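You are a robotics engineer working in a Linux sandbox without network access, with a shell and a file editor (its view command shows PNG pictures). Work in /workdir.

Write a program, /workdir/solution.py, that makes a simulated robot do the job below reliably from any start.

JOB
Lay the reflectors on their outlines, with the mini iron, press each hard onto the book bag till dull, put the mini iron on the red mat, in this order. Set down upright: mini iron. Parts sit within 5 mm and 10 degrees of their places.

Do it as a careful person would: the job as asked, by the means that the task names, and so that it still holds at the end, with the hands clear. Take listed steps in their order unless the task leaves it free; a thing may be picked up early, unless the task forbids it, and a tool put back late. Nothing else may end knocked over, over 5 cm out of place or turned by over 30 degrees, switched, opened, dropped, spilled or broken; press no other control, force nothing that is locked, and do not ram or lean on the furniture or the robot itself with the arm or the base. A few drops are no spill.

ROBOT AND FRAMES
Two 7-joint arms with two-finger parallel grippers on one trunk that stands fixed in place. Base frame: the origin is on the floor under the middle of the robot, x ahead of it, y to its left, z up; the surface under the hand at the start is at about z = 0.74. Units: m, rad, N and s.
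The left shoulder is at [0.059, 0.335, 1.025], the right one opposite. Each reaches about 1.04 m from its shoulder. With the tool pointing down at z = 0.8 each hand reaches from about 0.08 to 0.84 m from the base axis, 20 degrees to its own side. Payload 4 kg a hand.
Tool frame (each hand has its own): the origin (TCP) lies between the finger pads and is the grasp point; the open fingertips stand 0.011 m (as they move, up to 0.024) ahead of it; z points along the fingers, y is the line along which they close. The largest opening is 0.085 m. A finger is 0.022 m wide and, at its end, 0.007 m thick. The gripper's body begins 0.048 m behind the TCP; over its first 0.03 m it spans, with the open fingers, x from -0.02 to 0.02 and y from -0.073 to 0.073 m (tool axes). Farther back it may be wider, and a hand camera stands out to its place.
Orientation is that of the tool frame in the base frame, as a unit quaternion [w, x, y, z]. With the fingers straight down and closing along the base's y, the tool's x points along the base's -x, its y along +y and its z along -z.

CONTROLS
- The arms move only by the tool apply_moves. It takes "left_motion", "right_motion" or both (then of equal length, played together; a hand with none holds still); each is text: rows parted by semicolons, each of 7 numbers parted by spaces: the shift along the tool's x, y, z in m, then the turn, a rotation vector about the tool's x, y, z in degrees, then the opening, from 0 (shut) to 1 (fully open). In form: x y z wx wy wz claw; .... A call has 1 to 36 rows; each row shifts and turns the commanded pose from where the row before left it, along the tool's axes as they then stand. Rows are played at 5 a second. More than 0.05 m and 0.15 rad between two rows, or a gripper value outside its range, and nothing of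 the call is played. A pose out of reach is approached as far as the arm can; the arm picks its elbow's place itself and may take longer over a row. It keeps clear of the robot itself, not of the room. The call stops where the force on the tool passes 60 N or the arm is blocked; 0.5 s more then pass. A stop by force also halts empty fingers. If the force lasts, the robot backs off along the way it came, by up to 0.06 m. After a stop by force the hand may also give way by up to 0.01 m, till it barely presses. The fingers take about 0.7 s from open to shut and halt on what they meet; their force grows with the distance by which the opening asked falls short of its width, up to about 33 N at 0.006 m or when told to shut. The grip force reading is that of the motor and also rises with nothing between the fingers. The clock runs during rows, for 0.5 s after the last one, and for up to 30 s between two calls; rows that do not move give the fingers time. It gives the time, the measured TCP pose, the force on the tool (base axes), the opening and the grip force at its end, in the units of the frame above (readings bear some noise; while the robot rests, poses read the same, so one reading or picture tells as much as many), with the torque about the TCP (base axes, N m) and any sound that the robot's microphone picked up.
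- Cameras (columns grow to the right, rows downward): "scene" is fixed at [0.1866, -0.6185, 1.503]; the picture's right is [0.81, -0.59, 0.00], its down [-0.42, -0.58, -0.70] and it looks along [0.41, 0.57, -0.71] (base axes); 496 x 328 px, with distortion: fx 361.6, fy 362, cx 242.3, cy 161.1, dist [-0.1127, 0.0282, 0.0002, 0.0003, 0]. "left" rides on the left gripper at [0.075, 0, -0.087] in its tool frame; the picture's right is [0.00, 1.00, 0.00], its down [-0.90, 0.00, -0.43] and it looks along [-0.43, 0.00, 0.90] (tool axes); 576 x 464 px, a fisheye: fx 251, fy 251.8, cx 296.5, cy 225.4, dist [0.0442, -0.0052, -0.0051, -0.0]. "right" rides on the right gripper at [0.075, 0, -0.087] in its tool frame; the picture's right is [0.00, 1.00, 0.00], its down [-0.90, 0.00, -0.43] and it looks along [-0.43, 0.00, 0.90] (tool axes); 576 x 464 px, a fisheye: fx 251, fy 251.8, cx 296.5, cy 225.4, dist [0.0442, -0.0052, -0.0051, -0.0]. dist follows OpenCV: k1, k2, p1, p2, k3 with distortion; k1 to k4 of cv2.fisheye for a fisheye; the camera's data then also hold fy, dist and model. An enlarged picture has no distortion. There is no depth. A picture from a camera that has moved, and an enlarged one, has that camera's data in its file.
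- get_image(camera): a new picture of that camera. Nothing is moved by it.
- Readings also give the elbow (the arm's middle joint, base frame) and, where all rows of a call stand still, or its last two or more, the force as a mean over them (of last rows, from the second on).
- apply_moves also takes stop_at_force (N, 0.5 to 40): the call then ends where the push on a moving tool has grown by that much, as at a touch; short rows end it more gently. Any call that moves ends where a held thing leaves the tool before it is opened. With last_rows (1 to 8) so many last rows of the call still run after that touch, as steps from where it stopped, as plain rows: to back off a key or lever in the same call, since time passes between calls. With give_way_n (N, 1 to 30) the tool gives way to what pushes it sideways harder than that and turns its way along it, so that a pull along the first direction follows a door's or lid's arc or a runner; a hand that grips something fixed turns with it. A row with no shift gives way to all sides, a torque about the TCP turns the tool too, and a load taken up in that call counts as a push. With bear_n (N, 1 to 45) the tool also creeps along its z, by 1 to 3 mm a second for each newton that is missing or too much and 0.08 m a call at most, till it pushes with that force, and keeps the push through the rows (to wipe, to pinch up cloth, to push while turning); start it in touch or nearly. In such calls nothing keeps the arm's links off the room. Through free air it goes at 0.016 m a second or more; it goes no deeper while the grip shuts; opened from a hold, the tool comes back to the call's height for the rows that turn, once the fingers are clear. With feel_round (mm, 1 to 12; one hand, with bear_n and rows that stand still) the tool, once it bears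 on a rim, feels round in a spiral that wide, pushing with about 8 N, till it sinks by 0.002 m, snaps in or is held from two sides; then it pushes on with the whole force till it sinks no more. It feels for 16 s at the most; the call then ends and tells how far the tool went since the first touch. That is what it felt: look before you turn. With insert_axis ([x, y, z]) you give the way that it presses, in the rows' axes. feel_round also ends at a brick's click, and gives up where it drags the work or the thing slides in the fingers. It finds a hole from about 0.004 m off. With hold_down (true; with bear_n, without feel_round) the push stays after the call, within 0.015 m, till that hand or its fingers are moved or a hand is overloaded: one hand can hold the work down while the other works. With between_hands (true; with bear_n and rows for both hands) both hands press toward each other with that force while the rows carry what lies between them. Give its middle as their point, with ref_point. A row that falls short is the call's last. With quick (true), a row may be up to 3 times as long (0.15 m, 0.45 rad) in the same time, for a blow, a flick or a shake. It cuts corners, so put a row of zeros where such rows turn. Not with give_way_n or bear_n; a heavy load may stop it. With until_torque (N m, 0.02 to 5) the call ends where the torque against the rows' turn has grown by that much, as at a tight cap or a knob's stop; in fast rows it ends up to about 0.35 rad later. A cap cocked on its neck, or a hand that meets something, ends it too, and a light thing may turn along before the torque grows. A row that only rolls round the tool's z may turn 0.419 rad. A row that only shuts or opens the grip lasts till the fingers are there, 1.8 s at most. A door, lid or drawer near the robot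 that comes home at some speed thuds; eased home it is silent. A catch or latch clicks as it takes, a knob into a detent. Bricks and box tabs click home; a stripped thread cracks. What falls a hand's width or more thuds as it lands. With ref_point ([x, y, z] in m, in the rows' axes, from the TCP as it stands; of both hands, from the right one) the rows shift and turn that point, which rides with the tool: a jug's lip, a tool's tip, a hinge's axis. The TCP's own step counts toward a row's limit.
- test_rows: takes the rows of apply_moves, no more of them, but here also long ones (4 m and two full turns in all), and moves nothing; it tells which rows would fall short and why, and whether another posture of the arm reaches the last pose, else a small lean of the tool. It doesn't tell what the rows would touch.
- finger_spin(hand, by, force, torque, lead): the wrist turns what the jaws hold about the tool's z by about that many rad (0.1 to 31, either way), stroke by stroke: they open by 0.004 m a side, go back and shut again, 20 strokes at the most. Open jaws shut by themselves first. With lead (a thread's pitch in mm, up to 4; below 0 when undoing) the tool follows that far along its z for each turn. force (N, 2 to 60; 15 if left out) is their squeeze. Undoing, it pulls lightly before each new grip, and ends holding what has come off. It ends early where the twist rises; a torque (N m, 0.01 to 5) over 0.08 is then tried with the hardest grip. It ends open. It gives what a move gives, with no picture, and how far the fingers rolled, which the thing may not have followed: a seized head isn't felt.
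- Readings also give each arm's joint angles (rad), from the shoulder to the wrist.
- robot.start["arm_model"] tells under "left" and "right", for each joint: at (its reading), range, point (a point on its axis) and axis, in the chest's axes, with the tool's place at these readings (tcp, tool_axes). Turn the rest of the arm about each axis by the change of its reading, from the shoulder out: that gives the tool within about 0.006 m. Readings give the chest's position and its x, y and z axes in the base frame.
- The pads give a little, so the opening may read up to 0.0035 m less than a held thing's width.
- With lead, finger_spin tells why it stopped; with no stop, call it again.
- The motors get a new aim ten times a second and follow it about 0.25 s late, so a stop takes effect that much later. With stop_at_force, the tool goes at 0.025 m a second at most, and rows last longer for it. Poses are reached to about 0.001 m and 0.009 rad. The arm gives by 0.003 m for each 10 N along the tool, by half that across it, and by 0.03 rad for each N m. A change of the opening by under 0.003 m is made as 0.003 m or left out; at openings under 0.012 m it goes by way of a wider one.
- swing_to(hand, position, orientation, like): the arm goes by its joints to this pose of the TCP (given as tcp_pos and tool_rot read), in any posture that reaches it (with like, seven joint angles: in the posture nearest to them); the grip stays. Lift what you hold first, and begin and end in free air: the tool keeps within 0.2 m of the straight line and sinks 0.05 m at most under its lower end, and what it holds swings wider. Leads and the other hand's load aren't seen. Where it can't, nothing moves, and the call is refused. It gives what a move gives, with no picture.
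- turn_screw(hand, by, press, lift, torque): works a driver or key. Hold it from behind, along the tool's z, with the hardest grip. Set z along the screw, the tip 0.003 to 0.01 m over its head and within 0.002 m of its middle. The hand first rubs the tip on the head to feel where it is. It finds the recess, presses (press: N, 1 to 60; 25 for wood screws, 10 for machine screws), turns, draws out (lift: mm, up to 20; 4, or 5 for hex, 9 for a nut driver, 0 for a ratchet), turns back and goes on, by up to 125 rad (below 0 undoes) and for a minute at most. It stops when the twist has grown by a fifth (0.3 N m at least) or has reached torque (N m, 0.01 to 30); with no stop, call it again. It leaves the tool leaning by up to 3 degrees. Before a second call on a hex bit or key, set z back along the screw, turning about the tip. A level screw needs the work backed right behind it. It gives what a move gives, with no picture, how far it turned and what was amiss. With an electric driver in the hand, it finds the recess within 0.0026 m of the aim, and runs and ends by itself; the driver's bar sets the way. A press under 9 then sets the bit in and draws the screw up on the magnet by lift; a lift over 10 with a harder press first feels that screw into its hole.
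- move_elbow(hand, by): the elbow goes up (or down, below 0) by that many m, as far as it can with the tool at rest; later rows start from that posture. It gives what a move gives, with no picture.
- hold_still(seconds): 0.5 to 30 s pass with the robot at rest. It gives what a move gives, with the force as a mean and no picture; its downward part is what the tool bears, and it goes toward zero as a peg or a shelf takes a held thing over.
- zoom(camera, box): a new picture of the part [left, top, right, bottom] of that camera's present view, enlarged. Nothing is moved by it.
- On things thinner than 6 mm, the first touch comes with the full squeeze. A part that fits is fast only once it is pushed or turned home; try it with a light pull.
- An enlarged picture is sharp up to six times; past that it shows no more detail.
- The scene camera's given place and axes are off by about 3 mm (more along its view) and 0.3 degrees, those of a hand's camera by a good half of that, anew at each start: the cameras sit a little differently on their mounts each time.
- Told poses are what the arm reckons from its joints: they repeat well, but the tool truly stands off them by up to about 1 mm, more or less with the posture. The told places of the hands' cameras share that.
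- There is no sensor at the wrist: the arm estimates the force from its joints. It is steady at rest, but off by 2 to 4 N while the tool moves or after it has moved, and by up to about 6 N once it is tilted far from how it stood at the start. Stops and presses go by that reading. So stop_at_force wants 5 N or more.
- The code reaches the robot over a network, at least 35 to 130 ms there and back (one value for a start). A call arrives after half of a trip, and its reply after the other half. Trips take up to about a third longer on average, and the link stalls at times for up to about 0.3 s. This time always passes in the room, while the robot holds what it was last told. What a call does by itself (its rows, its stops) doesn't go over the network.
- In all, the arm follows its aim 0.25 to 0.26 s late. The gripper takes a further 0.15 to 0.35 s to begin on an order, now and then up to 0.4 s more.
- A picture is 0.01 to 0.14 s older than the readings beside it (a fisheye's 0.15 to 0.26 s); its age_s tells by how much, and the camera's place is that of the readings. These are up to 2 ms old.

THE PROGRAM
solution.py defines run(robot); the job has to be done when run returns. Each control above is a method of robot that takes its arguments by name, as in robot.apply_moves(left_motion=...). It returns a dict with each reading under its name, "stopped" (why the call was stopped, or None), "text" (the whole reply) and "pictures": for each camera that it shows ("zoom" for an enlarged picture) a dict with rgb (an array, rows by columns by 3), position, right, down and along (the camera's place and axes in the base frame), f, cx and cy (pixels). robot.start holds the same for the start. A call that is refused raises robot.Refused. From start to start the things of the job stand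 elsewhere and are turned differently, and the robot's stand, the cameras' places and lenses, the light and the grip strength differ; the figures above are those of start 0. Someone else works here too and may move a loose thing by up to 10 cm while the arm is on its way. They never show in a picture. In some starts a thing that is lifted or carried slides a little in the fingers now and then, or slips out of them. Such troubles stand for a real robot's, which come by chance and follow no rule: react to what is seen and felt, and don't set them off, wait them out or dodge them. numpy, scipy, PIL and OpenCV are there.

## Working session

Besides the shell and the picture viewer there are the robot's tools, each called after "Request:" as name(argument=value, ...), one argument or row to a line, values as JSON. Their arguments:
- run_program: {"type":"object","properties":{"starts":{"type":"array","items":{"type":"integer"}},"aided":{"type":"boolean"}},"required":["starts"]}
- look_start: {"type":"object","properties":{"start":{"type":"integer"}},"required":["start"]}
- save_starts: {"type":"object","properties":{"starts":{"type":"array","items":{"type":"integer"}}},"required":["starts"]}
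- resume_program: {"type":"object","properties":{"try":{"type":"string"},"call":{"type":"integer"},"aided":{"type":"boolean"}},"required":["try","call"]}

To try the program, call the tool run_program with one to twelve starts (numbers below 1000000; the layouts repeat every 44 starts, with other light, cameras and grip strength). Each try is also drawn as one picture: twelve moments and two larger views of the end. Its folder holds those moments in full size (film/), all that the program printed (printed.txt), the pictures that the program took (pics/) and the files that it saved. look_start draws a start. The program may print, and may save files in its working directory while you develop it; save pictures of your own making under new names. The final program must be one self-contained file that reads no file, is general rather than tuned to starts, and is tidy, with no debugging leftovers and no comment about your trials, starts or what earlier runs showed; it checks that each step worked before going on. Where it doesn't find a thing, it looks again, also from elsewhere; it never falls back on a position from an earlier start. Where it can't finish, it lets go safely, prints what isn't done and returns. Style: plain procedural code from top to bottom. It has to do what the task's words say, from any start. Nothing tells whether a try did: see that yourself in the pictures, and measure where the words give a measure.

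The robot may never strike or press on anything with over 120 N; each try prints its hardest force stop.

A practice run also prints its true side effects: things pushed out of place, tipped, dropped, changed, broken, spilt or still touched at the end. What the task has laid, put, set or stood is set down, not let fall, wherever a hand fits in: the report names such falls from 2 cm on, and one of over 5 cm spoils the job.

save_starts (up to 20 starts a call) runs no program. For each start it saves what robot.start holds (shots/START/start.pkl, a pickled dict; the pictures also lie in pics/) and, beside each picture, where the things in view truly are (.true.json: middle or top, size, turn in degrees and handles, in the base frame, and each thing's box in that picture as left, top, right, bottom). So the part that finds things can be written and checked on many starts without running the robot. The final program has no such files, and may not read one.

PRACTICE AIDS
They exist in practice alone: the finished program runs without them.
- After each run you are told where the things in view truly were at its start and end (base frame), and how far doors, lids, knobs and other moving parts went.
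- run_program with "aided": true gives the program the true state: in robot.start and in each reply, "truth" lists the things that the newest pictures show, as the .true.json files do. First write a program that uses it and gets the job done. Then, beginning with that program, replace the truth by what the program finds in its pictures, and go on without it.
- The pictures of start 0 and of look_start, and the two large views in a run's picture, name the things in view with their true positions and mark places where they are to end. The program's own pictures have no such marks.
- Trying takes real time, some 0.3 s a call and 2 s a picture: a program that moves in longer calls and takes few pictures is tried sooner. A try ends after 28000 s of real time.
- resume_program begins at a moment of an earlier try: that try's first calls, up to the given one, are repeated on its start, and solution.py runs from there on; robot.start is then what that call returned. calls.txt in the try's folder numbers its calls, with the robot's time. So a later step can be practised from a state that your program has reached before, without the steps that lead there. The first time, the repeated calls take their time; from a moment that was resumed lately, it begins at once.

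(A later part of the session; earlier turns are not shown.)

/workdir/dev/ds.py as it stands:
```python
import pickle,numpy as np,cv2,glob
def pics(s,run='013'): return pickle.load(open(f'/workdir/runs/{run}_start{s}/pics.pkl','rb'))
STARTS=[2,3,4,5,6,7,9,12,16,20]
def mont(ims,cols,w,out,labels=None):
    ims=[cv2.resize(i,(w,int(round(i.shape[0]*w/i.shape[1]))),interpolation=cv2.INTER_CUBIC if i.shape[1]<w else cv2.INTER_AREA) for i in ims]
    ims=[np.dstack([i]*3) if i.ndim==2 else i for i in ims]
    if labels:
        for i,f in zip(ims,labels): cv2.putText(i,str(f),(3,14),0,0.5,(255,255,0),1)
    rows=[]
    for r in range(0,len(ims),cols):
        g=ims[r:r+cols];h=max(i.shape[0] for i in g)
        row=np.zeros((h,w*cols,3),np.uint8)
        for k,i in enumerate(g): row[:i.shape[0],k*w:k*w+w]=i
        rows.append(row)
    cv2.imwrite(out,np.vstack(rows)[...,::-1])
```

```bash
cd /workdir; cat dev/control.py
```

```text
# ---------------------------------------------------------------- moving

def axes(heading, lean):
    c, s, _ = unit(lean)
    x, z = c * unit(heading) + s * UP, s * unit(heading) - c * UP
    return np.column_stack([x, np.cross(z, x), z])


def pose(hand):
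    w, x, y, z = now[hand + "_tool_rot"]
    return np.array(now[hand + "_tcp_pos"], float), Rotation.from_quat([x, y, z, w]).as_matrix()


def attitude(hand):
    x = pose(hand)[1][:, 0]
    return np.degrees(np.arctan2(x[1], x[0])), np.degrees(np.arcsin(x[2]))


def bearing(hand, point):
    way = point - SHOULDER[hand]
    return np.degrees(np.arctan2(way[1], way[0]))


def overreach(hand, tcp, heading, lean):
    wrist = tcp - 0.3095 * axes(heading, lean)[:, 2]
    return np.linalg.norm(wrist - SHOULDER[hand]) - 0.72


def reaches(hand, tcp, heading, lean):
    return overreach(hand, tcp, heading, lean) < -0.01 and abs(wrap(heading - bearing(hand, tcp))) < 135


def tcp_for(spot, heading, lean, width):
    """Where the TCP is when the fingertips stand level with a spot and have it between their pads."""
    x, _, z = axes(heading, lean).T
    side = 1 if lean >= 0 else -1
    slope = max(np.tan(np.radians(abs(lean))), 0.01)
    lowest_edge = spot - side * min(0.011, 0.0015 / slope - 0.0015 * slope) * unit(heading)
    length = np.sqrt(0.05715 ** 2 - (width / 2 - 0.0049) ** 2) - 0.03204  # the fingers swing forward as they shut
    return lowest_edge - length * z + side * 0.011 * x


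def play(robot, hand, rows, **options):
    """True if the rows ran to their end."""
    for first in range(0, len(rows), 36):
        text = ";".join(" ".join(f"{value:.6f}" for value in row) for row in rows[first:first + 36])
        now.update(robot.apply_moves(**{hand + "_motion": text}, **options))
        if now["stopped"]:
            return False
    return True


def still(openings):
    return [[0, 0, 0, 0, 0, 0, opening / OPEN] for opening in openings]


def move(robot, hand, target, heading, lean, step=0.04):
    """Go straight to a pose and come to rest, drawing in where the line leaves the arm's reach."""
    start, frame = pose(hand)
    heading0, lean0 = attitude(hand)
    heading0, heading = (bearing(hand, p) + wrap(h - bearing(hand, p)) for p, h in ((start, heading0), (target, heading)))
    count = int(np.linalg.norm(target - start) / step + np.hypot(heading - heading0, lean - lean0) / 7) + 1
    rows, point = [], start
    for share in np.arange(1, count + 1) / count:
        way = heading0 + share * (heading - heading0), lean0 + share * (lean - lean0)
        aim = start + share * (target - start)
        aim -= max(overreach(hand, aim, *way), 0) * unit(bearing(hand, aim))
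        turn = Rotation.from_matrix(frame.T @ axes(*way)).as_rotvec(degrees=True)
        rows.append([*(frame.T @ (aim - point)), *turn, grip[hand] / OPEN])
        point, frame = aim, axes(*way)
    return play(robot, hand, rows + still([grip[hand]] * 2))


def shift(robot, hand, by, step=0.015, **options):
    count = int(np.linalg.norm(by) / step) + 1
    return play(robot, hand, [[*(pose(hand)[1].T @ by / count), 0, 0, 0, grip[hand] / OPEN]] * count, **options)


def touch(robot, hand, height):
    """Go down to a light touch, expected with the TCP at this height. A touch well above that is tried twice."""
    for _ in range(2):
        if shift(robot, hand, (min(height - pose(hand)[0][2], 0) - 0.03) * UP, 0.004, stop_at_force=6):
            return False
        if pose(hand)[0][2] < height + 0.008:
            break
    return True


def bear(robot, hand, force, way, openings):
    """Keep up a push while the fingers go through these openings."""
    grip[hand] = openings[-1]
    axis = pose(hand)[1].T @ way / np.linalg.norm(way)
    return play(robot, hand, still(openings), bear_n=force, insert_axis=axis.tolist())


def hop(robot, hand, target, heading, lean):
    """Take an empty hand to a pose, over everything on the board."""
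    start = pose(hand)[0]
    if start[2] < CLEAR - 0.01:
        move(robot, hand, at_height(start, CLEAR), *attitude(hand))
    if target[2] < CLEAR - 0.01 and not move(robot, hand, at_height(target, CLEAR), heading, lean):
        return False
    return move(robot, hand, target, heading, lean)


def swing_to_rest(robot, hand):
    x, y, z, w = Rotation.from_matrix(axes(INWARD[hand], 0)).as_quat().tolist()
    try:
        now.update(robot.swing_to(hand=hand, position=REST[hand].tolist(), orientation=[w, x, y, z], like=POSTURE))
    except robot.Refused:
        hop(robot, hand, REST[hand], INWARD[hand], 0)


def rest(robot, hand):
    if np.linalg.norm(pose(hand)[0] - REST[hand]) > 0.03 and not hop(robot, hand, REST[hand], INWARD[hand], 0):
        swing_to_rest(robot, hand)


def travel(robot, hand, target, heading, lean, opening=OPEN):
    """Clear the way and bring an empty hand to a pose; if the arm gets stuck, once more from its place of rest."""
    if OTHER[hand] not in held:
        rest(robot, OTHER[hand])
    grip[hand] = opening
    if hop(robot, hand, target, heading, lean):
        return True
    rest(robot, hand)
    swing_to_rest(robot, hand)
    return hop(robot, hand, target, heading, lean)


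# ---------------------------------------------------------------- holding

def hold(hand, thing):
    """Note how a thing sits in a hand."""
    tcp, frame = pose(hand)
    held[hand].update(kind=thing["kind"], offset=frame.T @ (thing["at"] - tcp), turn=thing["angle"] - attitude(hand)[0])


def in_hand(hand):
    tcp, frame = pose(hand)
    return {"kind": held[hand]["kind"], "at": tcp + frame @ held[hand]["offset"],
            "angle": attitude(hand)[0] + held[hand]["turn"]}


def holding(hand):
    return hand in held and now[hand + "_opening"] > WIDTH[held[hand]["kind"]] - 0.0045


def check_hold(picture, hand):
    """Note where the held thing has slid to in the fingers, if the picture shows it."""
    last, fits = in_hand(hand), []
    top, sinks = (BODY, (0, 0.015, 0.03)) if last["kind"] == "iron" else (0, (0, 0.006))
    for sunk in sinks:
        view = top_view(picture, last["at"] + (top - sunk) * UP, 0.1, 0.0004)
        for slid in (0, -0.007, 0.007):
            at = last["at"] + slid * unit(attitude(hand)[0])
            found = fit(view, without_lines(view), rim(last["kind"]), at, last["angle"], 0.006, 3)
            fits.append((found["match"] - 20 * sunk - 8 * abs(slid), found))
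    score, found = max(fits, key=lambda pair: pair[0])
    if found["match"] > 0.45:
        hold(hand, dict(last, at=found["at"] - top * UP, angle=last["angle"] if last["kind"] == "dot" else found["angle"]))


def landing(hand, level):
    """The TCP's height once the hand has come down with its load on a surface."""
    return level + held[hand]["height"]


def carry(robot, hand, point, heading, clearance):
    """Bring the held thing over a point. True if it arrives there in the hand."""
    lean = held[hand]["lean"]
    tcp = at_height(point - axes(heading, lean) @ held[hand]["offset"], landing(hand, point[2]) + clearance)
    return holding(hand) and move(robot, hand, tcp, heading, lean, 0.025) and holding(hand)


def let_go(robot, hand, level=TABLE):
    """Set down what the hand holds, open it and lift it clear. False if the thing was gone before."""
    set_down = holding(hand) and touch(robot, hand, landing(hand, level)) and holding(hand)
    kind = held.pop(hand)["kind"]
    grip[hand] = WIDTH[kind] + (0.03 if kind == "iron" else 0.012)
    play(robot, hand, still([WIDTH[kind] + 0.003] * 3 + [grip[hand]] * 2))
    shift(robot, hand, (0.07 if kind == "iron" else 0.03) * UP)
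    return set_down


# ---------------------------------------------------------------- looking round

def learn_cameras(pictures):
    for name, picture in pictures.items():
        cameras[name] = dict(picture, gains=grey_gains(picture["rgb"]))
    for hand in REST:
        tcp, frame = pose(hand)
        cameras[hand].update({axis: frame.T @ pictures[hand][axis] for axis in ("right", "down", "along")},
                             position=frame.T @ (pictures[hand]["position"] - tcp))


def look(robot, hand, centre, radius):
    """An enlarged picture round a point, from a hand's camera."""
    tcp, frame = pose(hand)
    camera, point = cameras[hand], frame.T @ (centre - tcp)
    half = np.clip(camera["f"] * np.arctan(radius / np.linalg.norm(point - camera["position"])), 60, 170)
    middle = np.clip(project(camera, point), half, np.array(camera["rgb"].shape[1::-1]) - half)
    picture = robot.zoom(camera=hand, box=[int(v) for v in (*(middle - half), *(middle + half))])["pictures"]["zoom"]
    return dict(picture, rgb=picture["rgb"] * camera["gains"])


def look_down(robot, spot):
    """A picture from 0.3 m over a spot, by the free hand that gets there most easily."""
    choices = []
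    for hand in (hand for hand in REST if hand not in held):
        for lean in range(5, 36, 5):
            tcp = spot - axes(0, lean) @ [0.041, 0, 0.211]
            strain = lean + 1000 * max(overreach(hand, tcp, 0, lean), 0) + 40 * abs(spot[1] - SHOULDER[hand][1])
            choices.append((strain + 60 * apart(pose(hand)[0], tcp), hand, lean, tcp))
    _, hand, lean, tcp = min(choices, key=lambda choice: choice[0])
    travel(robot, hand, tcp, 0, lean)
    return look(robot, hand, spot, 0.19)


def spots_round(hint):
    """The hint, then places to look at all over the table, those beside it first."""
    grid = [hint + [x, y, 0] for x in (0, -0.25, 0.15) for y in (0.3, -0.3, 0, 0.6, -0.6) if x or y]
    grid = [spot for spot in grid if 0.3 < spot[0] < 0.85 and abs(spot[1]) < 0.7]
    return [hint] + sorted(grid, key=lambda spot: round(abs(spot[1] - hint[1]) + 3 * abs(spot[0] - hint[0]), 3))


def glimpse(robot, colour, z):
    """Where the scene camera sees a patch of a colour; if it sees none, the table straight ahead."""
    picture = robot.get_image(camera="scene")["pictures"]["scene"]
    picture = dict(picture, rgb=picture["rgb"] * cameras["scene"]["gains"])
    ahead = np.array([0.6, 0.0, z])
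    patch = blob(top_view(picture, ahead, 0.6, 0.004), colour, 0.004)
    return patch["at"] if patch and abs(patch["at"][0] - ahead[0]) < 0.2 else ahead


def seek(robot, finder, hint):
    """Look round until the finder has found its thing from right above it."""
    for spot in spots_round(hint):
        found = finder(look_down(robot, spot), spot)
        if found and apart(found["at"], spot) > 0.035:
            spot = at_height(found["at"], spot[2])
            found = finder(look_down(robot, spot), spot)
        if found:
            return found
    return None


def note_spare(picture, spot):
    seen = find_reflectors(picture, KINDS, spot, 0.19)
    spare[:] = seen + [part for part in spare if abs(part["at"] - spot)[:2].max() > 0.14
                       and all(apart(part["at"], other["at"]) > 0.02 for other in seen)]


def read_bag(picture, spot):
    """Follow the bag and, if the picture is taken from right above it, judge every outline."""
    if not follow_bag(picture, bag_view(picture, spot, 0.19)):
        return None
    if apart(bag["at"], spot) <= 0.035:
        for outline in bag["outlines"]:
            judge(picture, outline)
        note_spare(picture, spot)
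    return bag


def outlines_that_are(state):
    return [outline for outline in bag["outlines"] if outline["state"] == state]


def to_fill():
    return [outline for outline in outlines_that_are("open") if outline["tries"] < MOST_TRIES]


def search(robot, hint=None):
    """Check the bag, then look round until a loose reflector is known for every open outline."""
    seek(robot, read_bag, bag["at"])
    spots = spots_round(bag["at"])[1:]
    if hint is not None and abs(hint - bag["at"])[:2].max() > 0.14:
        spots.insert(0, at_height(hint, bag["at"][2]))
    for spot in spots:
        if any(sum(o["kind"] == kind for o in to_fill()) > sum(p["kind"] == kind for p in spare) for kind in KINDS):
            note_spare(look_down(robot, spot), spot)


def find_bag(robot):
    """Learn the bag's outlines; again from elsewhere if there are more reflectors than outlines."""
    hint = glimpse(robot, "blue", TABLE + 0.025)
    for side in (0, 120, 240):
        if not seek(robot, learn_bag, hint):
            break
        search(robot)
        if len(spare) <= len(bag["outlines"]):
            break
        hint = bag["at"] + 0.025 * unit(side)
    return bool(bag)


# ---------------------------------------------------------------- laying the reflectors

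def grip_pose(part, turn, lean):
    """The TCP and the heading with which a hand pinches a reflector, clear of the rails that it may lie on."""
    heading = part["angle"] + turn
    offset = {"chevron": -0.0105 * unit(part["angle"]), "dot": 0, "bar": -0.028 * unit(heading)}[part["kind"]]
    return tcp_for(part["at"] + offset, heading, lean, WIDTH[part["kind"]]), heading


def other_reflectors(part=None):
    filled = [place_of(outline) for outline in bag["outlines"] if outline["state"] != "open"]
    return filled + [other for other in spare if other is not part]


def grips(hand, thing, lean, others):
    """The turns with which a hand can pinch a reflector at this place, each with a cost."""
    found = []
    for turn in range(0, 360, 30 if thing["kind"] == "dot" else 180):
        tcp, heading = grip_pose(thing, turn, lean)
        if reaches(hand, tcp, heading, lean):
            middle = grip_pose(thing, turn, 0)[0]
            fingers = middle[:2] + turned([(x, side * (WIDTH[thing["kind"]] / 2 + y)) for x in (-0.011, 0, 0.011)
                                           for y in (0.003, 0.014) for side in (-1, 1)], heading)
            crowded = any(depth_on(other, fingers).max() > -0.001 for other in others if apart(other["at"], middle) < 0.09)
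            found.append((turn, 100 * crowded + abs(wrap(heading - bearing(hand, tcp))) / 30))
    return found


def plan_grip(part, outline):
    """The hand, its lean, and its turn on the reflector where that lies and where it goes. Failures lead to others."""
    others, plans = other_reflectors(part), {}
    for hand in REST:
        for lean in range(-20, 41, 5):
            ends = grips(hand, place_of(outline), lean, others)
            for turn, cost in grips(hand, part, lean, others):
                cost += abs(lean) + 5 * apart(pose(hand)[0], part["at"]) + 20 * (turn % 180 != 0)
                for end_turn, end_cost in ends:
                    if (end_turn - turn) % PERIOD[part["kind"]] == 0:
                        plan = (cost + end_cost + abs(wrap(end_turn - turn)) / 40, hand, lean, turn, end_turn)
                        plans[hand, turn] = min(plan, plans.get((hand, turn), plan))
    ranked = sorted(plans.values())
    return ranked[outline["tries"] // 2 % len(ranked)][1:] if ranked else None


def next_job():
    """A reflector, its outline and a grip: first those astray among the outlines, else by kind, far outlines first."""
    def order(pair):
        part, outline = pair
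        way = apart(part["at"], place_of(outline)["at"])
        if any(apart(part["at"], place_of(other)["at"]) < 0.07 for other in bag["outlines"]):
            return -1, 0, way
        return KINDS.index(part["kind"]), apart(part["at"], bag["at"]), -way

    for part, outline in sorted(((p, o) for p in spare for o in to_fill() if p["kind"] == o["kind"]), key=order):
        plan = plan_grip(part, outline)
        if plan:
            return part, outline, plan
    return None


def find_again(picture, part):
    """A reflector close to where it was, with that one of its like angles which is nearest to the old one."""
    parts = find_reflectors(picture, [part["kind"]], part["at"], 0.07)
    found = min(parts, key=lambda other: np.linalg.norm(other["at"] - part["at"]), default=None)
    if found is None or np.linalg.norm(found["at"] - part["at"]) > 0.025:
        return None
    return dict(found, angle=part["angle"] + wrap(found["angle"] - part["angle"], PERIOD[part["kind"]]))


def pick_up(robot, hand, part, lean, turn):
    width = WIDTH[part["kind"]]
    tcp, heading = grip_pose(part, turn, lean)
    if not travel(robot, hand, tcp + 0.03 * UP - 0.01 * unit(heading), heading, lean, width + 0.014):
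        return False
    found = find_again(look(robot, hand, part["at"], 0.06), part)
    if found is None or abs(found["angle"] - part["angle"]) > 20:
        return False
    tcp, heading = grip_pose(found, turn, lean)
    if not (move(robot, hand, tcp + 0.012 * UP, heading, lean) and touch(robot, hand, tcp[2])):
        return False
    openings = width + np.array([14, 14, 10, 10, 6, 6, 2, 2, -2, -7, -7]) / 1000
    for first in (0, 8, 9):  # a finger that nudges the reflector can end the call early
        if bear(robot, hand, 8, -UP, openings[first:]):
            break
    held[hand] = {"lean": lean, "height": tcp[2] - found["at"][2]}
    hold(hand, found)
    shift(robot, hand, (landing(hand, bag["at"][2]) + LOW + 0.004 - pose(hand)[0][2]) * UP, 0.005)
    return holding(hand)


def clear_corner(start, end):
    """Of the two ways between two points that run along and across the bag, the corner of the freer one."""
    def crowding(corner):
        path = np.vstack([np.linspace(start, corner, 15), np.linspace(corner, end, 15)])
        return sum(max(depth_on(other, path).max() + 0.025, 0) for other in other_reflectors())

    leg = unit(bag["angle"]) * ((end - start) @ unit(bag["angle"]))
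    return min((start + leg, end - leg), key=crowding)


def bring(robot, hand, outline, turn):
    """Carry the held reflector low, past the others, and line it up over its outline. Back if the bag has gone."""
    place, first_heading = place_of(outline), attitude(hand)[0]
    start, heading = at_height(in_hand(hand)["at"], place["at"][2]), place["angle"] + turn
    short = place["at"] - 0.025 * unit(heading)
    corner = clear_corner(start, short)
    if not (carry(robot, hand, corner, heading, LOW) and carry(robot, hand, short, heading, LOW)):
        return False
    picture = look(robot, hand, place["at"], 0.13)
    check_hold(picture, hand)
    if not follow_bag(picture, bag_view(picture, place["at"], 0.15, in_hand(hand))) and outline["tries"] == 1:
        carry(robot, hand, corner, heading, LOW)
        carry(robot, hand, start, first_heading, LOW)
        return False
    place = place_of(outline)
    heading += wrap(place["angle"] - heading - held[hand]["turn"], PERIOD[place["kind"]])
    return carry(robot, hand, place["at"], heading, LOW)


def lay(robot, part, outline, plan):
    hand, lean, turn, end_turn = plan
    outline["tries"] += 1
    spare[:] = [other for other in spare if other is not part]
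    arrived = pick_up(robot, hand, part, lean, turn) and bring(robot, hand, outline, end_turn)
    if hand in held and let_go(robot, hand, bag["at"][2] if arrived else TABLE) and arrived:
        heading = attitude(hand)[0]
        grip[hand] = OPEN
        move(robot, hand, at_height(pose(hand)[0] - 0.045 * unit(heading), CLEAR), heading, lean)
        picture = look(robot, hand, place_of(outline)["at"], 0.1)
        if follow_bag(picture, bag_view(picture, place_of(outline)["at"], 0.15)):
            judge(picture, outline)
    if outline["state"] == "open":
        search(robot, pose(hand)[0])


def lay_reflectors(robot):
    """Fill the open outlines, until a look at the whole bag shows none that can still be filled."""
    while True:
        if not next_job():
            search(robot)
        job = next_job()
        if not job:
            break
        lay(robot, *job)
    for outline in to_fill():
        outline["tries"] = MOST_TRIES


# ---------------------------------------------------------------- the iron

def iron_tcp(sole, heading, lean):
    """The fingers flank the handle and stand on the iron's body, well behind its slider."""
    return tcp_for(sole + BODY * UP + 0.004 * unit(heading), heading, lean, WIDTH["iron"])


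def iron_turns(hand, outline, lean, turn):
    """The angles to an outline at which the sole covers its reflector, each with a cost for what else it covers."""
    place, found = place_of(outline), []
    others = np.vstack([face_points(place_of(o))[::5] for o in bag["outlines"] if o is not outline] + [np.zeros(2)])
    for way in range(0, 360, 15):
        angle = place["angle"] + way
        sole = place["at"] - AHEAD * unit(angle)
        covers = depth_in("iron", turned(SHAPES[place["kind"]], -way) + [AHEAD, 0]).min() > 0.003
        if covers and reaches(hand, iron_tcp(sole, angle - turn, lean), angle - turn, lean):
            shared = (depth_on({"kind": "iron", "at": sole, "angle": angle}, others) > -0.003).sum()
            found.append((way, 5 * shared + abs(wrap(angle - turn - bearing(hand, sole)))))
    return found


def plan_iron():
    """The hand, its lean and its turn on the handle with which it reaches the iron and the most reflectors."""
    hand, plans = "right" if mat["at"][1] < bag["at"][1] else "left", []
    for lean in range(15, 36, 5):
        for turn in (0, 180):
            heading = iron["angle"] - turn
            if reaches(hand, iron_tcp(iron["at"], heading, lean), heading, lean):
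                missed = sum(not iron_turns(hand, outline, lean, turn) for outline in outlines_that_are("laid"))
                plans.append((100 * missed + lean + turn / 6, hand, lean, turn))
    return min(plans)[1:] if plans else None


def grip_handle(robot, hand, height):
    """Bring the fingertips down on the body of the standing iron, and shut them on its handle."""
    grip[hand] = 0.042
    play(robot, hand, still([grip[hand]] * 2))
    touch(robot, hand, height)
    grip[hand] = WIDTH["iron"] - 0.007
    play(robot, hand, still([grip[hand]] * 4))


def grasp_iron(robot):
    found = seek(robot, find_iron, iron["at"])
    iron.update(found or {})
    plan = found and plan_iron()
    if not plan:
        return
    hand, lean, turn = plan
    heading = iron["angle"] - turn
    if not travel(robot, hand, iron_tcp(iron["at"], heading, lean) + 0.07 * UP, heading, lean, 0.06):
        return
    found = find_iron(look(robot, hand, iron["at"] + BODY * UP, 0.09), iron["at"])
    if not found or apart(found["at"], iron["at"]) > 0.02 or abs(wrap(found["angle"] - iron["angle"])) > 20:
        return
    heading = found["angle"] - turn
    tcp = iron_tcp(found["at"], heading, lean)
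    if move(robot, hand, tcp + 0.06 * UP, heading, lean) and shift(robot, hand, -0.045 * UP, 0.005, stop_at_force=10):
        grip_handle(robot, hand, tcp[2])
        held[hand] = {"lean": lean, "height": tcp[2] - found["at"][2]}
        hold(hand, dict(found, kind="iron", at=at_height(found["at"], pose(hand)[0][2] - held[hand]["height"])))
        shift(robot, hand, CARRY * UP)


def take_iron(robot):
    """The hand that holds the iron, taking it up first if none does. None if that fails."""
    for _ in range(4):
        for hand in [hand for hand in held if not holding(hand)]:
            iron["at"] = at_height(in_hand(hand)["at"], mat["at"][2])
            let_go(robot, hand)
        if held:
            break
        grasp_iron(robot)
    return next((hand for hand in held if holding(hand)), None)


def over_outline(robot, hand, outline, way):
    place = place_of(outline)
    angle = place["angle"] + way
    return carry(robot, hand, place["at"] - AHEAD * unit(angle), angle - held[hand]["turn"], CARRY)


def press(robot, hand, outline, way):
    """Press one reflector, harder and longer if it has been pressed before. False if the work needs a new look."""
    if not over_outline(robot, hand, outline, way):
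        return False
    picture = look(robot, hand, place_of(outline)["at"], 0.17)
    check_hold(picture, hand)
    if not follow_bag(picture, bag_view(picture, bag["at"], 0.19)) and not outline.get("doubted"):
        outline["doubted"] = True
        return False
    height = landing(hand, bag["at"][2] + THICK)
    if not (over_outline(robot, hand, outline, way) and touch(robot, hand, height) and holding(hand)):
        return False
    if pose(hand)[0][2] > height + 0.01:
        grip_handle(robot, hand, height)
    down = -UP - 0.2 * unit(bearing(hand, pose(hand)[0]))  # the arm gives outward under load, which would drag the iron
    for force in (44, 44) if outline["presses"] else (35,):
        bear(robot, hand, force, down, [grip[hand]] * 36)
    outline["presses"] += 1
    return shift(robot, hand, -0.045 * down) and over_outline(robot, hand, outline, way)


def over_mat(robot, hand):
    angle = held[hand]["turn"] + wrap(mat["angle"] - held[hand]["turn"] - bearing(hand, mat["at"]), 180) + bearing(hand, mat["at"])
    return carry(robot, hand, mat["at"] - MIDDLE * unit(angle), angle - held[hand]["turn"], CARRY)


def press_reflectors(robot):
    """Press what is laid and look at the result, until all is dull or a reflector has left its outline."""
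    for _ in range(10):
        todo = [outline for outline in outlines_that_are("laid") if outline["presses"] < 4]
        hand = take_iron(robot) if todo and not to_fill() else None
        if hand is None:
            return
        while todo:
            choices = [(cost + 1000 * apart(place_of(o)["at"], in_hand(hand)["at"])
                        + abs(wrap(place_of(o)["angle"] + way - in_hand(hand)["angle"])) / 2, i, way)
                       for i, o in enumerate(todo) for way, cost in iron_turns(hand, o, held[hand]["lean"], held[hand]["turn"])]
            if not choices:
                put_iron_back(robot)
                break
            _, i, way = min(choices)
            if not press(robot, hand, todo.pop(i), way):
                break
        hand = take_iron(robot)
        if hand:
            over_mat(robot, hand)
        seek(robot, read_bag, bag["at"])


def iron_on_mat(robot):
    found = seek(robot, find_iron, mat["at"])
    iron.update(found or {})
    mat.update(find_mat(look_down(robot, mat["at"]), mat["at"], mat["angle"]) or seek(robot, find_mat, mat["at"]) or {})
    miss = apart(iron["at"] + MIDDLE * unit(iron["angle"]), mat["at"])
    return bool(found) and miss < 0.0045 and abs(wrap(iron["angle"] - mat["angle"], 180)) < 7


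def put_iron_back(robot):
    if not held and iron_on_mat(robot):
        return True
    for _ in range(4):
        hand = take_iron(robot)
        if hand is None:
            break
        if over_mat(robot, hand):
            picture = look(robot, hand, mat["at"], 0.17)
            check_hold(picture, hand)
            mat.update(find_mat(picture, mat["at"], mat["angle"]) or {})
            if over_mat(robot, hand) and let_go(robot, hand, mat["at"][2]) and iron_on_mat(robot):
                return True
    return False


# ---------------------------------------------------------------- the job

def do_job(robot):
    """Returns what is left undone."""
    for hand in ("right", "left"):
        swing_to_rest(robot, hand)
    if not find_bag(robot):
        return ["the bag's outlines were not found, so nothing is done"]
    undone = []
    for _ in range(4):
        lay_reflectors(robot)
        if not mat:
            mat.update(seek(robot, find_mat, glimpse(robot, "red", TABLE + 0.014)) or {})
            iron.update(mat)
        if not mat:
            undone = ["the red mat was not found, so the iron was not used"]
            break
        press_reflectors(robot)
        undone = [] if put_iron_back(robot) else ["the iron is not known to stand in the middle of the red mat"]
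        if not to_fill():
            break
    undone += [f"a {o['kind']} is not in its outline" for o in outlines_that_are("open")]
    return undone + [f"a {o['kind']} is not pressed dull" for o in outlines_that_are("laid")]


def run(robot):
    for state in (now, cameras, bag, spare, iron, mat, held):
        state.clear()
    now.update(robot.start)
    grip.update(left=OPEN, right=OPEN)
    learn_cameras(robot.start["pictures"])
    try:
        undone = do_job(robot)
    except robot.Refused as refusal:
        undone = [f"the job was broken off when a call was refused ({refusal})"]
    for hand in list(held):
        let_go(robot, hand)
    for hand in REST:
        rest(robot, hand)
    print("Not done: " + "; ".join(undone) if undone else "All reflectors are pressed on, and the iron is on its mat.")
```

```bash
cd /workdir; cat dev/vision.py; cat dev/debug.py dev/dbg.py dev/ev.py
```

```text
"""Lay the reflectors on the book bag's outlines, iron them on, and put the iron on the red mat.

Lengths are in metres and angles in degrees. A hand's attitude is its heading (the direction of the
camera side of the gripper) and its lean (how far the fingers point that way from straight down).
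"""

import cv2
import numpy as np
from scipy.spatial.transform import Rotation

UP = np.array([0.0, 0.0, 1.0])
TABLE = 0.74
OPEN = 0.085
SHOULDER = {"left": np.array([0.06, 0.332, 1.025]), "right": np.array([0.06, -0.332, 1.025])}
REST = {"left": np.array([0.42, 0.38, 0.98]), "right": np.array([0.42, -0.38, 0.98])}
INWARD = {"left": -90, "right": 90}
OTHER = {"left": "right", "right": "left"}
POSTURE = [-0.5, 0.3, -0.4, 1.6, 0.2, 1.2, 1.3]  # elbow up, wrist far from its stops

# Shapes seen from above, counter-clockwise. The iron's origin lies under the middle of its handle.
SHAPES = {
    "chevron": [(0.0205, 0), (-0.0005, 0.028), (-0.0205, 0.028), (0.0005, 0), (-0.0205, -0.028), (-0.0005, -0.028)],
    "dot": [(0.019 * np.cos(a), 0.019 * np.sin(a)) for a in np.radians(np.arange(0, 360, 9))],
    "bar": [(0.04, 0.016), (-0.04, 0.016), (-0.04, -0.016), (0.04, -0.016)],
    "iron": [(0.0805, 0), (0.0565, 0.0186), (0.0365, 0.0273), (0.0165, 0.032), (-0.008, 0.0337), (-0.041, 0.0315),
             (-0.041, -0.0315), (-0.008, -0.0337), (0.0165, -0.032), (0.0365, -0.0273), (0.0565, -0.0186)],
    "mat": [(0.09, 0.06), (-0.09, 0.06), (-0.09, -0.06), (0.09, -0.06)],
}
KINDS = ["chevron", "dot", "bar"]
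PERIOD = {"chevron": 360, "dot": 1, "bar": 180}  # turn after which a reflector looks the same
WIDTH = {"chevron": 0.056, "dot": 0.038, "bar": 0.032, "iron": 0.0275}  # between the fingers
THICK = 0.0024  # of a reflector
LINE = 0.00265  # from a reflector's edge to the outer edge of its outline
BODY, HANDLE = 0.0315, 0.076  # tops of the iron's body and handle over its sole
AHEAD, MIDDLE = 0.008, 0.018  # from under the handle to where the sole presses, and to the sole's middle
CLEAR = 0.88  # height at which an empty hand travels
LOW = 0.014  # of the fingertips over the bag while they carry a reflector
CARRY = 0.047  # of the iron: if it slides down in the fingers, it still clears the reflectors
MOST_TRIES = 8  # at one outline

now = {}  # the latest readings
cameras = {}  # per camera: colour gains, and the mount of a hand's camera
bag = {}  # its place and angle, and its outlines
spare = []  # reflectors seen that are not yet in an outline
iron, mat = {}, {}  # where they were last seen
grip = {}  # per hand: the opening asked
held = {}  # per hand that has taken a thing: how that sits in it


# ---------------------------------------------------------------- geometry

def unit(angle):
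    return np.array([np.cos(np.radians(angle)), np.sin(np.radians(angle)), 0.0])


def wrap(angle, period=360):
    return (angle + period / 2) % period - period / 2


def turned(points, angle):
    c, s, _ = unit(angle)
    return np.asarray(points) @ np.array([[c, s], [-s, c]])


def apart(a, b):
    return np.linalg.norm(a[:2] - b[:2])


def at_height(point, z):
    return np.array([point[0], point[1], z])


def rim(kind, grow=0.0):
    """Points along a shape's edge, and the outward normals there."""
    corners = np.array(SHAPES[kind])
    points, normals = [], []
    for a, b in zip(corners, np.roll(corners, -1, 0)):
        length = np.linalg.norm(b - a)
        along = (b - a) / length
        normal = np.array([along[1], -along[0]])
        n = max(1, int(length / 0.003) - 1)
        for s in length / 2 + 0.003 * (np.arange(n) - (n - 1) / 2):
            points.append(a + s * along + grow * normal)
            normals.append(normal)
    return np.array(points), np.array(normals)


def depth_in(kind, points):
    """How far each point lies inside a shape (below 0: outside)."""
    contour = np.float32(SHAPES[kind])
    return np.array([cv2.pointPolygonTest(contour, (float(x), float(y)), True) for x, y in points])


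def depth_on(thing, points):
    return depth_in(thing["kind"], turned(points[:, :2] - thing["at"][:2], -thing["angle"]))


def face_points(thing):
    grid = np.mgrid[-0.039:0.04:0.003, -0.027:0.028:0.003].reshape(2, -1).T
    return thing["at"][:2] + turned(grid[depth_in(thing["kind"], grid) > 0.003], thing["angle"])


def place_of(outline):
    """An outline as a thing in the base frame."""
    at = bag["at"] + np.append(turned(outline["offset"], bag["angle"]), 0)
    return {"kind": outline["kind"], "at": at, "angle": bag["angle"] + outline["turn"]}


# ---------------------------------------------------------------- pictures

def project(camera, points):
    d = points - camera["position"]
    x, y, z = d @ camera["right"], d @ camera["down"], d @ camera["along"]
    k = camera.get("dist")
    if camera.get("model") == "fisheye":
        r = np.hypot(x, y) + 1e-9
        a = np.arctan2(r, z)
        gain = a * (1 + k[0] * a ** 2 + k[1] * a ** 4 + k[2] * a ** 6 + k[3] * a ** 8) / r
    else:
        gain = 1 / np.maximum(z, 1e-3)
        if k is not None:
            r2 = np.minimum((x * x + y * y) * gain ** 2, 2)
            gain = gain * (1 + k[0] * r2 + k[1] * r2 ** 2)
    return camera["cx"] + camera["f"] * x * gain, camera["cy"] + camera.get("fy", camera["f"]) * y * gain


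def grey_gains(rgb):
    """Channel gains that take the colour cast out of the lightest things in view."""
    pixels = rgb.reshape(-1, 3)
    light = pixels.min(1)
    grey = np.median(pixels[light >= np.percentile(light, 92)], axis=0)
    return np.float32(grey.mean() / grey)


def top_view(picture, centre, half, res):
    """The level square round centre as seen in the picture: rows along x, columns along y."""
    steps = np.arange(-half, half, res)
    u, v = project(picture, centre + np.stack(np.meshgrid(steps, steps, [0.0], indexing="ij"), -1)[:, :, 0])
    rgb = cv2.remap(picture["rgb"], np.float32(u), np.float32(v), cv2.INTER_LINEAR, borderMode=cv2.BORDER_REPLICATE)
    rgb = cv2.GaussianBlur(rgb, (0, 0), max(0.5, 0.0003 / res)) + 1
    rows, cols = picture["rgb"].shape[:2]
    seen = np.float32((u > 1) & (u < cols - 2) & (v > 1) & (v < rows - 2))
    return {"rgb": rgb, "white": rgb.min(2), "seen": seen, "corner": centre[:2] - half, "res": res,
            "z": centre[2], "eye": np.array(picture["position"])}


def sample(view, image, points):
    cells = np.float32((points - view["corner"]) / view["res"]).reshape(len(points), -1, 2)
    values = cv2.remap(image, cells[..., 1].copy(), cells[..., 0].copy(), cv2.INTER_LINEAR)
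    return values.reshape(points.shape[:-1] + image.shape[2:])


def disc(view, diameter):
    n = 2 * int(round(diameter / view["res"] / 2)) + 1
    return cv2.getStructuringElement(cv2.MORPH_ELLIPSE, (n, n))


def without_lines(view):
    return cv2.morphologyEx(view["white"], cv2.MORPH_OPEN, disc(view, 0.003))


def coloured(rgb, name):
    r, g, b = np.moveaxis(rgb, -1, 0)
    if name == "blue":
        return (b > 1.7 * r) & (b > 1.35 * g) & (b > 25)
    if name == "red":
        return (r > 2 * g) & (r > 2 * b) & (r > 35)
    if name == "teal":
        return (g > 1.25 * r) & (b > 1.15 * r) & (b < 1.25 * g) & (g > 28)
    return (rgb.max(-1) < 1.3 * rgb.min(-1)) & (g > 40)


def blob(view, colour, least_area):
    """The rectangle round the largest patch of a colour."""
    mask = np.uint8(coloured(view["rgb"], colour) & (view["seen"] > 0))
    mask = cv2.morphologyEx(mask, cv2.MORPH_OPEN, np.ones((3, 3)))
    mask = cv2.morphologyEx(mask, cv2.MORPH_CLOSE, disc(view, 0.008))
    contours = cv2.findContours(mask, cv2.RETR_EXTERNAL, cv2.CHAIN_APPROX_SIMPLE)[0]
    contour = max(contours, key=cv2.contourArea, default=None)
    if contour is None or cv2.contourArea(contour) * view["res"] ** 2 < least_area:
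        return None
    middle, size, angle = cv2.minAreaRect(contour[:, :, ::-1].copy())
    return {"at": np.append(view["corner"] + np.array(middle) * view["res"], view["z"]),
            "angle": angle if size[0] > size[1] else angle + 90}


def candidates(view, image, kind, edge):
    """Rough places and angles at which the image darkens outward all along the edge."""
    gx, gy = np.gradient(cv2.GaussianBlur(np.log(image), (0, 0), 0.8))
    size = np.hypot(gx, gy) + 1e-9
    pad = int(0.05 / view["res"])
    maps = []
    for c, s, _ in map(unit, range(0, 360, 15)):
        strength = np.minimum(size / 0.03, 1) * np.maximum(-(gx * c + gy * s) / size, 0) ** 8 * view["seen"]
        maps.append(np.pad(cv2.dilate(np.float32(strength), np.ones((2, 2))), pad))
    rows, cols = image.shape
    best, best_angle = np.zeros_like(image), np.zeros_like(image)
    for angle in range(0, PERIOD[kind], 6):
        points, normals = turned(edge[0][::2], angle), turned(edge[1][::2], angle)
        ways = np.round(np.degrees(np.arctan2(normals[:, 1], normals[:, 0])) / 15).astype(int) % 24
        cells = np.round(points / view["res"]).astype(int) + pad
        score = sum(maps[way][i:i + rows, j:j + cols] for (i, j), way in zip(cells, ways)) / len(ways)
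        best_angle[score > best] = angle
        best = np.maximum(best, score)
    peaks = np.argwhere((best == cv2.dilate(best, disc(view, 0.012))) & (best > 0.45))
    peaks = sorted(peaks, key=lambda p: -best[tuple(p)])[:10]
    return [(np.append(view["corner"] + p * view["res"], view["z"]), float(best_angle[tuple(p)])) for p in peaks]


def fit(view, image, edge, at, angle, reach=0.005, hold_height=0.01, hold_swell=1000):
    """Move an edge onto the nearby places where the image darkens outward.

    Its apparent size gives its height; swell allows for the blur of thin lines. The two holds weigh,
    in edge points, against a change of these.
    """
    res, xy, scale, swell = view["res"], at[:2].copy(), 1.0, 0.0
    size = np.sqrt((edge[0] ** 2).sum(1).mean())
    gap = max(1, int(round(0.0012 / res)))
    holds = np.array([0.01, 0.01, 0.05, hold_height, hold_swell])
    for span in (reach, 0.7 * reach, 0.002, 0.0015, 0.001):
        normals = turned(edge[1], angle)
        arms = scale * turned(edge[0], angle) + swell * normals
        n = int(span / res) + 1
        offsets = res * (np.arange(2 * n + 1 + gap) - n - gap / 2)
        points = (xy + arms)[:, None] + offsets[None, :, None] * normals[:, None]
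        profile = sample(view, image, points)
        drop = profile[:, :-gap] - profile[:, gap:]
        each, k = np.arange(len(arms)), drop.argmax(1)
        seen = sample(view, view["seen"], points).min(1) > 0.99
        found = seen & (drop[each, k] > 0.06 * profile[each, k]) & (k > 0) & (k < 2 * n)
        miss = (k - n) * res
        slopes = np.column_stack([normals, (arms[:, 0] * normals[:, 1] - arms[:, 1] * normals[:, 0]) / size,
                                  (arms * normals).sum(1) / size, np.ones(len(arms))])
        pull = holds * [0, 0, 0, (scale - 1) * size, swell]
        weight = found / (1 + (miss / span) ** 2)
        for _ in range(5):
            step = np.linalg.solve(slopes.T @ (weight[:, None] * slopes) + np.diag(holds), slopes.T @ (weight * miss) - pull)
            weight = found / (1 + ((miss - slopes @ step) / max(0.0004, span / 5)) ** 2) ** 2
        xy, angle = xy + step[:2], angle + np.degrees(step[2] / size)
        scale, swell = np.clip(scale + step[3] / size, 0.6, 1.6), swell + step[4]
    hits = found & (abs(miss - slopes @ step) < 0.0008)
    return {"at": view["eye"] + (np.append(xy, view["z"]) - view["eye"]) / scale, "angle": angle,
            "hits": hits, "match": hits.mean(), "outside": xy + arms + 0.003 * normals}


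# ---------------------------------------------------------------- finding things in a picture

def face_colours(picture, thing):
    view = top_view(picture, thing["at"], 0.05, 0.001)
    return sample(view, view["rgb"], face_points(thing))


def fit_reflector(picture, kind, at, angle, hold_height=0.01, hold_swell=1000, least_match=0.6):
    view = top_view(picture, at, 0.055, 0.0003)
    part = dict(fit(view, without_lines(view), rim(kind), at, angle, 0.006, hold_height, hold_swell), kind=kind)
    if kind == "dot":
        part["angle"] = bag["angle"]
    real = part["match"] > least_match and abs(part["at"][2] - at[2]) < 0.035
    return part if real and coloured(face_colours(picture, part), "grey").mean() > 0.85 else None


def find_reflectors(picture, kinds, centre, half):
    """The reflectors round centre, other than those that sit in their outlines."""
    view = top_view(picture, centre, half, 0.0015)
    image = without_lines(view)
    fits = [fit_reflector(picture, kind, at, angle) for kind in kinds for at, angle in candidates(view, image, kind, rim(kind))]
    parts = []
    for part in sorted(filter(None, fits), key=lambda p: -p["match"]):
        if all((depth_on(other, face_points(part)) > 0).mean() < 0.6 for other in parts):
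            parts.append(part)
    filled = [place_of(o) for o in bag["outlines"] if o["state"] != "open"]
    return [p for p in parts if all(p["kind"] != f["kind"] or apart(p["at"], f["at"]) > 0.012 for f in filled)]


def find_outlines(picture, centre):
    view = top_view(picture, centre, 0.19, 0.001)
    fits, outlines = [], []
    for kind in KINDS:
        for at, angle in candidates(view, view["white"], kind, rim(kind, LINE)):
            close = top_view(picture, at, 0.055, 0.0003)
            fits.append(dict(fit(close, close["white"], rim(kind, LINE), at, angle, 0.003, 1000, 0.01), kind=kind))
    for outline in sorted(fits, key=lambda o: -o["match"]):
        new = all(apart(outline["at"], other["at"]) > 0.04 for other in outlines)
        if new and outline["match"] > 0.88 and coloured(face_colours(picture, outline), "blue").mean() > 0.9:
            outlines.append(outline)
    return outlines


def learn_bag(picture, near):
    """Note the bag's place and the outlines on it."""
    patch = blob(top_view(picture, near, 0.3, 0.002), "blue", 0.05)
    outlines = find_outlines(picture, patch["at"]) if patch else []
    if not outlines:
        return None
    view = top_view(picture, patch["at"], 0.19, 0.0004)
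    heights = [fit(view, view["white"], rim("bar", LINE), o["at"], o["angle"], 0.002, 0.01, 0.01)["at"][2]
               for o in outlines if o["kind"] == "bar"]
    z = np.median(heights) if heights else near[2]
    shrink = (view["eye"][2] - z) / (view["eye"][2] - near[2])
    bag.update(at=view["eye"] + (patch["at"] - view["eye"]) * shrink, angle=patch["angle"], outlines=[])
    for o in outlines:
        bag["outlines"].append({"kind": o["kind"], "offset": turned((o["at"] - patch["at"])[:2] * shrink, -patch["angle"]),
                                "turn": 0 if o["kind"] == "dot" else o["angle"] - patch["angle"],
                                "state": "open", "tries": 0, "presses": 0})
    return bag


def bag_view(picture, centre, half, held=None):
    """A top view of the bag, in which what a held reflector hides counts as unseen."""
    view = top_view(picture, at_height(centre, bag["at"][2]), half, 0.0004)
    if held:
        eye = view["eye"]
        edge = held["at"][:2] + turned(rim(held["kind"], 0.005)[0], held["angle"])
        shade = eye[:2] + (edge - eye[:2]) * (eye[2] - view["z"]) / (eye[2] - held["at"][2])
        cv2.fillPoly(view["seen"], [np.int32((shade - view["corner"])[:, ::-1] / view["res"])], 0)
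    return view


def blue_at(view, points):
    return coloured(sample(view, view["rgb"], points), "blue") & (sample(view, view["seen"], points) > 0.99)


def follow_bag(picture, view):
    """Bring the bag's place up to date from the outlines in view. False if they are not found."""
    not_blue = np.minimum(view["rgb"][..., 0] / view["rgb"][..., 2], 0.75)
    image = cv2.morphologyEx(not_blue, cv2.MORPH_CLOSE, disc(view, 0.007))  # joins reflectors to their outlines
    rims = [(o, rim(o["kind"], LINE)) for o in bag["outlines"]]
    edge = (np.vstack([o["offset"] + turned(r[0], o["turn"]) for o, r in rims]),
            np.vstack([turned(r[1], o["turn"]) for o, r in rims]))
    nudges = sorted(([x, y, 0] for x in (-0.007, 0, 0.007) for y in (-0.007, 0, 0.007)), key=np.linalg.norm)
    guesses = [(bag["at"] + nudge, bag["angle"]) for nudge in nudges]
    patch = blob(top_view(picture, bag["at"], 0.35, 0.002), "blue", 0.05)
    if patch:
        guesses += [(patch["at"], patch["angle"]), (patch["at"], patch["angle"] + 180)]
    for at, angle in guesses:
        found = fit(view, image, edge, at, angle, 0.006, 0.3, 10)
        on_bag = blue_at(view, found["outside"])
        hits = (found["hits"] & on_bag).sum()
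        if hits >= 30 and hits > 0.7 * on_bag.sum() and abs(found["at"][2] - at[2]) < 0.012:
            bag.update(at=found["at"], angle=found["angle"])
            return True
    return False


def judge(picture, outline):
    """Note whether an outline is open, holds its reflector ("laid") or holds it dull, if the picture shows that."""
    place = place_of(outline)
    view = top_view(picture, place["at"], 0.055, 0.001)
    if sample(view, view["seen"], face_points(place)).min() < 0.99:
        return None
    part = fit_reflector(picture, place["kind"], place["at"] + THICK * UP, place["angle"], 1000, 1, 0.35)
    if part is None:
        if coloured(face_colours(picture, place), "blue").mean() > 0.2:
            outline["state"] = "open"
        return None
    outline["miss"] = apart(part["at"], place["at"])
    askew = abs(wrap(part["angle"] - place["angle"], PERIOD[place["kind"]]))
    around = sample(view, view["rgb"], place["at"][:2] + turned(rim(place["kind"], 0.007)[0], place["angle"]))
    cloth = around[coloured(around, "blue")]
    if len(cloth) < 10:
        return None
    outline["shine"] = np.median(face_colours(picture, part).min(1)) / np.median(cloth[:, 2])
    if outline["presses"] and outline["shine"] < 1.0:
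        outline["state"] = "dull"
    else:
        outline["state"] = "laid" if outline["miss"] < 0.0033 and askew < 6 else "open"
    return part


def find_iron(picture, near):
    """The point of the sole under the handle's middle, and the way that the nose points."""
    handle = blob(top_view(picture, near + HANDLE * UP, 0.2, 0.001), "teal", 0.0012)
    if handle is None:
        return None
    view = top_view(picture, at_height(handle["at"], near[2] + BODY), 0.1, 0.0005)
    body = max((fit(view, view["white"], rim("iron"), handle["at"], handle["angle"] + flip, 0.008) for flip in (0, 180)),
               key=lambda f: f["match"])
    if body["match"] < 0.45 or abs(body["at"][2] - view["z"]) > 0.035:
        return None
    sole = body["at"][2] - BODY
    top = view["eye"] + (handle["at"] - view["eye"]) * (view["eye"][2] - sole - HANDLE) / (view["eye"][2] - handle["at"][2])
    return {"at": at_height(top, sole), "angle": body["angle"]}


def find_mat(picture, near, angle=None):
    """The mat, from its red patch or, where the iron hides part of it, from its last place."""
    guesses = [] if angle is None else [(near, angle)]
    patch = blob(top_view(picture, near, 0.3, 0.002), "red", 0.008)
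    if patch:
        guesses.append((patch["at"], patch["angle"]))
    best = None
    for at, way in guesses:
        view = top_view(picture, at, 0.13, 0.0005)
        redness = np.maximum(1 - view["rgb"][..., 1] / view["rgb"][..., 0], 0.25) * (view["rgb"][..., 0] > 30)
        found = fit(view, np.float32(redness), rim("mat"), at, way, 0.012, 0.3)
        ends = abs(rim("mat")[1][:, 0]) > 0.5
        if found["hits"][ends].mean() > 0.2 and found["hits"][~ends].mean() > 0.2 and (best is None or found["match"] > best["match"]):
            best = found
    return best


# ================= debug harness
import pickle, copy, time, traceback
np.set_printoptions(precision=4, suppress=True, linewidth=220)
LOG = open('log.txt', 'w'); PICS = []; TRUTH = {}; DEPTH = [0]
def log(*a): print('  ' * DEPTH[0] + ' '.join(str(x) for x in a), file=LOG, flush=True)
def brief(x):
    if isinstance(x, dict):
        if 'rgb' in x: return '<pic>'
        if 'outlines' in x: return f"<bag {x['at']} {x['angle']:.1f} {''.join(o['state'][0] for o in x['outlines'])}>"
        if 'state' in x: return f"<O {x['kind']} {place_of(x)['at'][:2].round(3)} {x['state']} t{x['tries']} p{x['presses']} miss {1000*x.get('miss',0):.1f} shine {x.get('shine',0):.2f}>"
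        if 'at' in x: return f"<{x.get('kind','')} {x['at']} {x['angle']:.1f} m{x.get('match',0):.2f}>"
    if isinstance(x, (list, tuple)): return '[' + ', '.join(brief(v) for v in x) + ']'
    if isinstance(x, (float, np.floating)): return f'{x:.4g}'
    if isinstance(x, Proxy): return ''
    return str(x)
def traced(name, enter=True, after=None):
    f = globals()[name]
    def g(*a, **k):
        if enter: log('>', name, brief(a)); DEPTH[0] += 1
        try: r = f(*a, **k)
        finally:
            if enter: DEPTH[0] -= 1
        log('<', name, brief(r), after(*a) if after else '')
        return r
    globals()[name] = g
def true_of(name): return [(t['centre'], t['yaw'], t['tilt']) for t in TRUTH.get('t', []) if t['name'] == name and 'centre' in t]
def nearest_true(kind, at):
    ts = true_of('mini iron' if kind == 'iron' else 'reflective ' + kind)
    return min(ts, key=lambda t: np.linalg.norm(np.array(t[0]) - at), default='')
class Proxy:
    def __init__(s, r): s.r = r; s.start = r.start; s.Refused = r.Refused; s.n = 0
    def __getattr__(s, name):
        def call(**k):
            r = getattr(s.r, name)(**k); s.n += 1
            if 'truth' in r: TRUTH['t'] = r['truth']
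            if name in ('zoom', 'get_image'):
                p = dict(r['pictures']['zoom' if name == 'zoom' else k['camera']])
                p.update(n=s.n, hand=k['camera'], gains=cameras[k['camera']]['gains'], truth=r.get('truth'), bag=copy.deepcopy(bag), mat=copy.deepcopy(mat),
                         held={h: in_hand(h) for h in held}, tag=[f.name for f in traceback.extract_stack() if f.name in TAGS][-1])
                PICS.append(p); log('#', s.n, name, k, 'pic', len(PICS) - 1, p['tag'])
            else:
                h = k.get('hand') or ('left' if 'left_motion' in k else 'right')
                opt = {a: b for a, b in k.items() if a in ('bear_n', 'stop_at_force')}
                log('#', s.n, f"t={r['time']} {name[:5]} {h} {r[h + '_tcp_pos']} o {r[h + '_opening']} F {r[h + '_force']} q {np.round(r[h + '_joint angles'], 1)}", opt or '', (r['stopped'] or '')[:110])
            return r
        return call
TAGS = ['glimpse', 'look_down', 'pick_up', 'bring', 'lay', 'grasp_iron', 'press', 'put_iron_back']
for _n in ('find_bag', 'search', 'lay', 'pick_up', 'bring', 'grasp_iron', 'press', 'put_iron_back', 'iron_on_mat', 'let_go', 'grip_handle'): traced(_n)
traced('follow_bag', False, lambda *a: brief(bag) + str(true_of('book bag')))
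traced('judge', False, lambda p, o: brief(o) + str(nearest_true(o['kind'], place_of(o)['at'])))
traced('find_again', False, lambda p, q: brief(q) + str(nearest_true(q['kind'], q['at'])))
traced('note_spare', False, lambda *a: brief(spare))
traced('check_hold', False, lambda p, h: brief(in_hand(h)) + str(held[h]['offset']) + str(nearest_true(held[h]['kind'], in_hand(h)['at'])))
traced('find_iron', False, lambda *a: str(true_of('mini iron')))
traced('find_mat', False, lambda *a: str(true_of('red mat')))
for _n in ('learn_bag', 'glimpse', 'plan_iron'): traced(_n, False)
_run = run
def run(robot):
    try: _run(Proxy(robot))
    finally: pickle.dump(PICS, open('pics.pkl', 'wb'))
import pickle,glob,copy,numpy as np,cv2,sys
sys.path.insert(0,'/workdir/dev')
import core
from core import *
from ds import mont
np.set_printoptions(precision=1,suppress=True,linewidth=220)
def load(run):
    P=pickle.load(open(f'/workdir/runs/{run}/pics.pkl','rb'))
    for p in P: p['raw']=p['rgb'];p['rgb']=p['rgb']*p['gains'];p['run']=run
    return P
def state(p):
    bag.clear();bag.update(copy.deepcopy(p['bag']));mat.clear();mat.update(p['mat'])
def tr(p,k): return [t for t in p['truth'] if t['name']==k and 'centre' in t]
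def u8(x): return np.uint8(np.clip(x,0,255))
import sys,glob,re,numpy as np,pickle
for d in sorted(glob.glob(f'/workdir/runs/{sys.argv[1]}_start*'),key=lambda d:int(d.split('start')[-1])):
    L=open(d+'/log.txt').read().split('\n')
    ev=[]
    for i,l in enumerate(L):
        if re.search(r'< (pick_up|bring|press|follow_bag|let_go|iron_on_mat|put_iron_back|find_bag) False',l) or re.search(r'< (find_again|find_iron|find_mat|learn_bag|plan_iron) None',l): ev.append(f"{i+1}:{l.split('<')[1].strip()[:22].strip()}")
        elif '#' in l and 'stopped' in l and not ('stop_at_force' in l and 'force on the to' in l): ev.append(f"{i+1}:STOP "+l.split('):')[-1].strip()[:28]+('(bear)' if 'bear_n' in l else ''))
        elif 'TROUBLE' in l: ev.append(f"{i+1}:{l.strip()[:60]}")
    J=[re.search(r'<O (\w+) .*?\] (\w+) t(\d+) p(\d+) miss ([\d.]+) shine ([\d.]+)',l).groups() for l in L if '< judge' in l]
    last=J[-8:]
    br=[float(j[5]) for j in J if j[3]=='0' and j[1]=='laid'];du=[float(j[5]) for j in J if j[1]=='dull']
    n=lambda s:sum(s in l for l in L)
    print(d.split('/')[-1],''.join(j[1][0] for j in last),'miss',max(float(j[4]) for j in last),f"bright {min(br,default=0)} dull {max(du,default=0)}",'lays',n('> lay '),'press',n('> press'),'grasp',n('> grasp_iron'),'seat',n('> grip_handle'),'swing',n(' swing '),'|',open(d+'/printed.txt').read().strip()[:14])
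    if ev: print('     ',' ; '.join(ev))
```

```bash
cd /workdir; ls runs | tail -14; ls runs/017_start103; sed -n 1,400p runs/017_start103/log.txt | cut -c1-220 | awk -F: '$1+0>=195 && $1+0<=345' | head -120
```

```text
016_start7
016_start9
017_start101
017_start102
017_start103
017_start104
017_start105
017_start106
017_start107
017_start108
017_start109
017_start110
017_start111
017_start112
calls.txt
film
film.png
log.txt
pics
pics.pkl
printed.txt
solution.py
```

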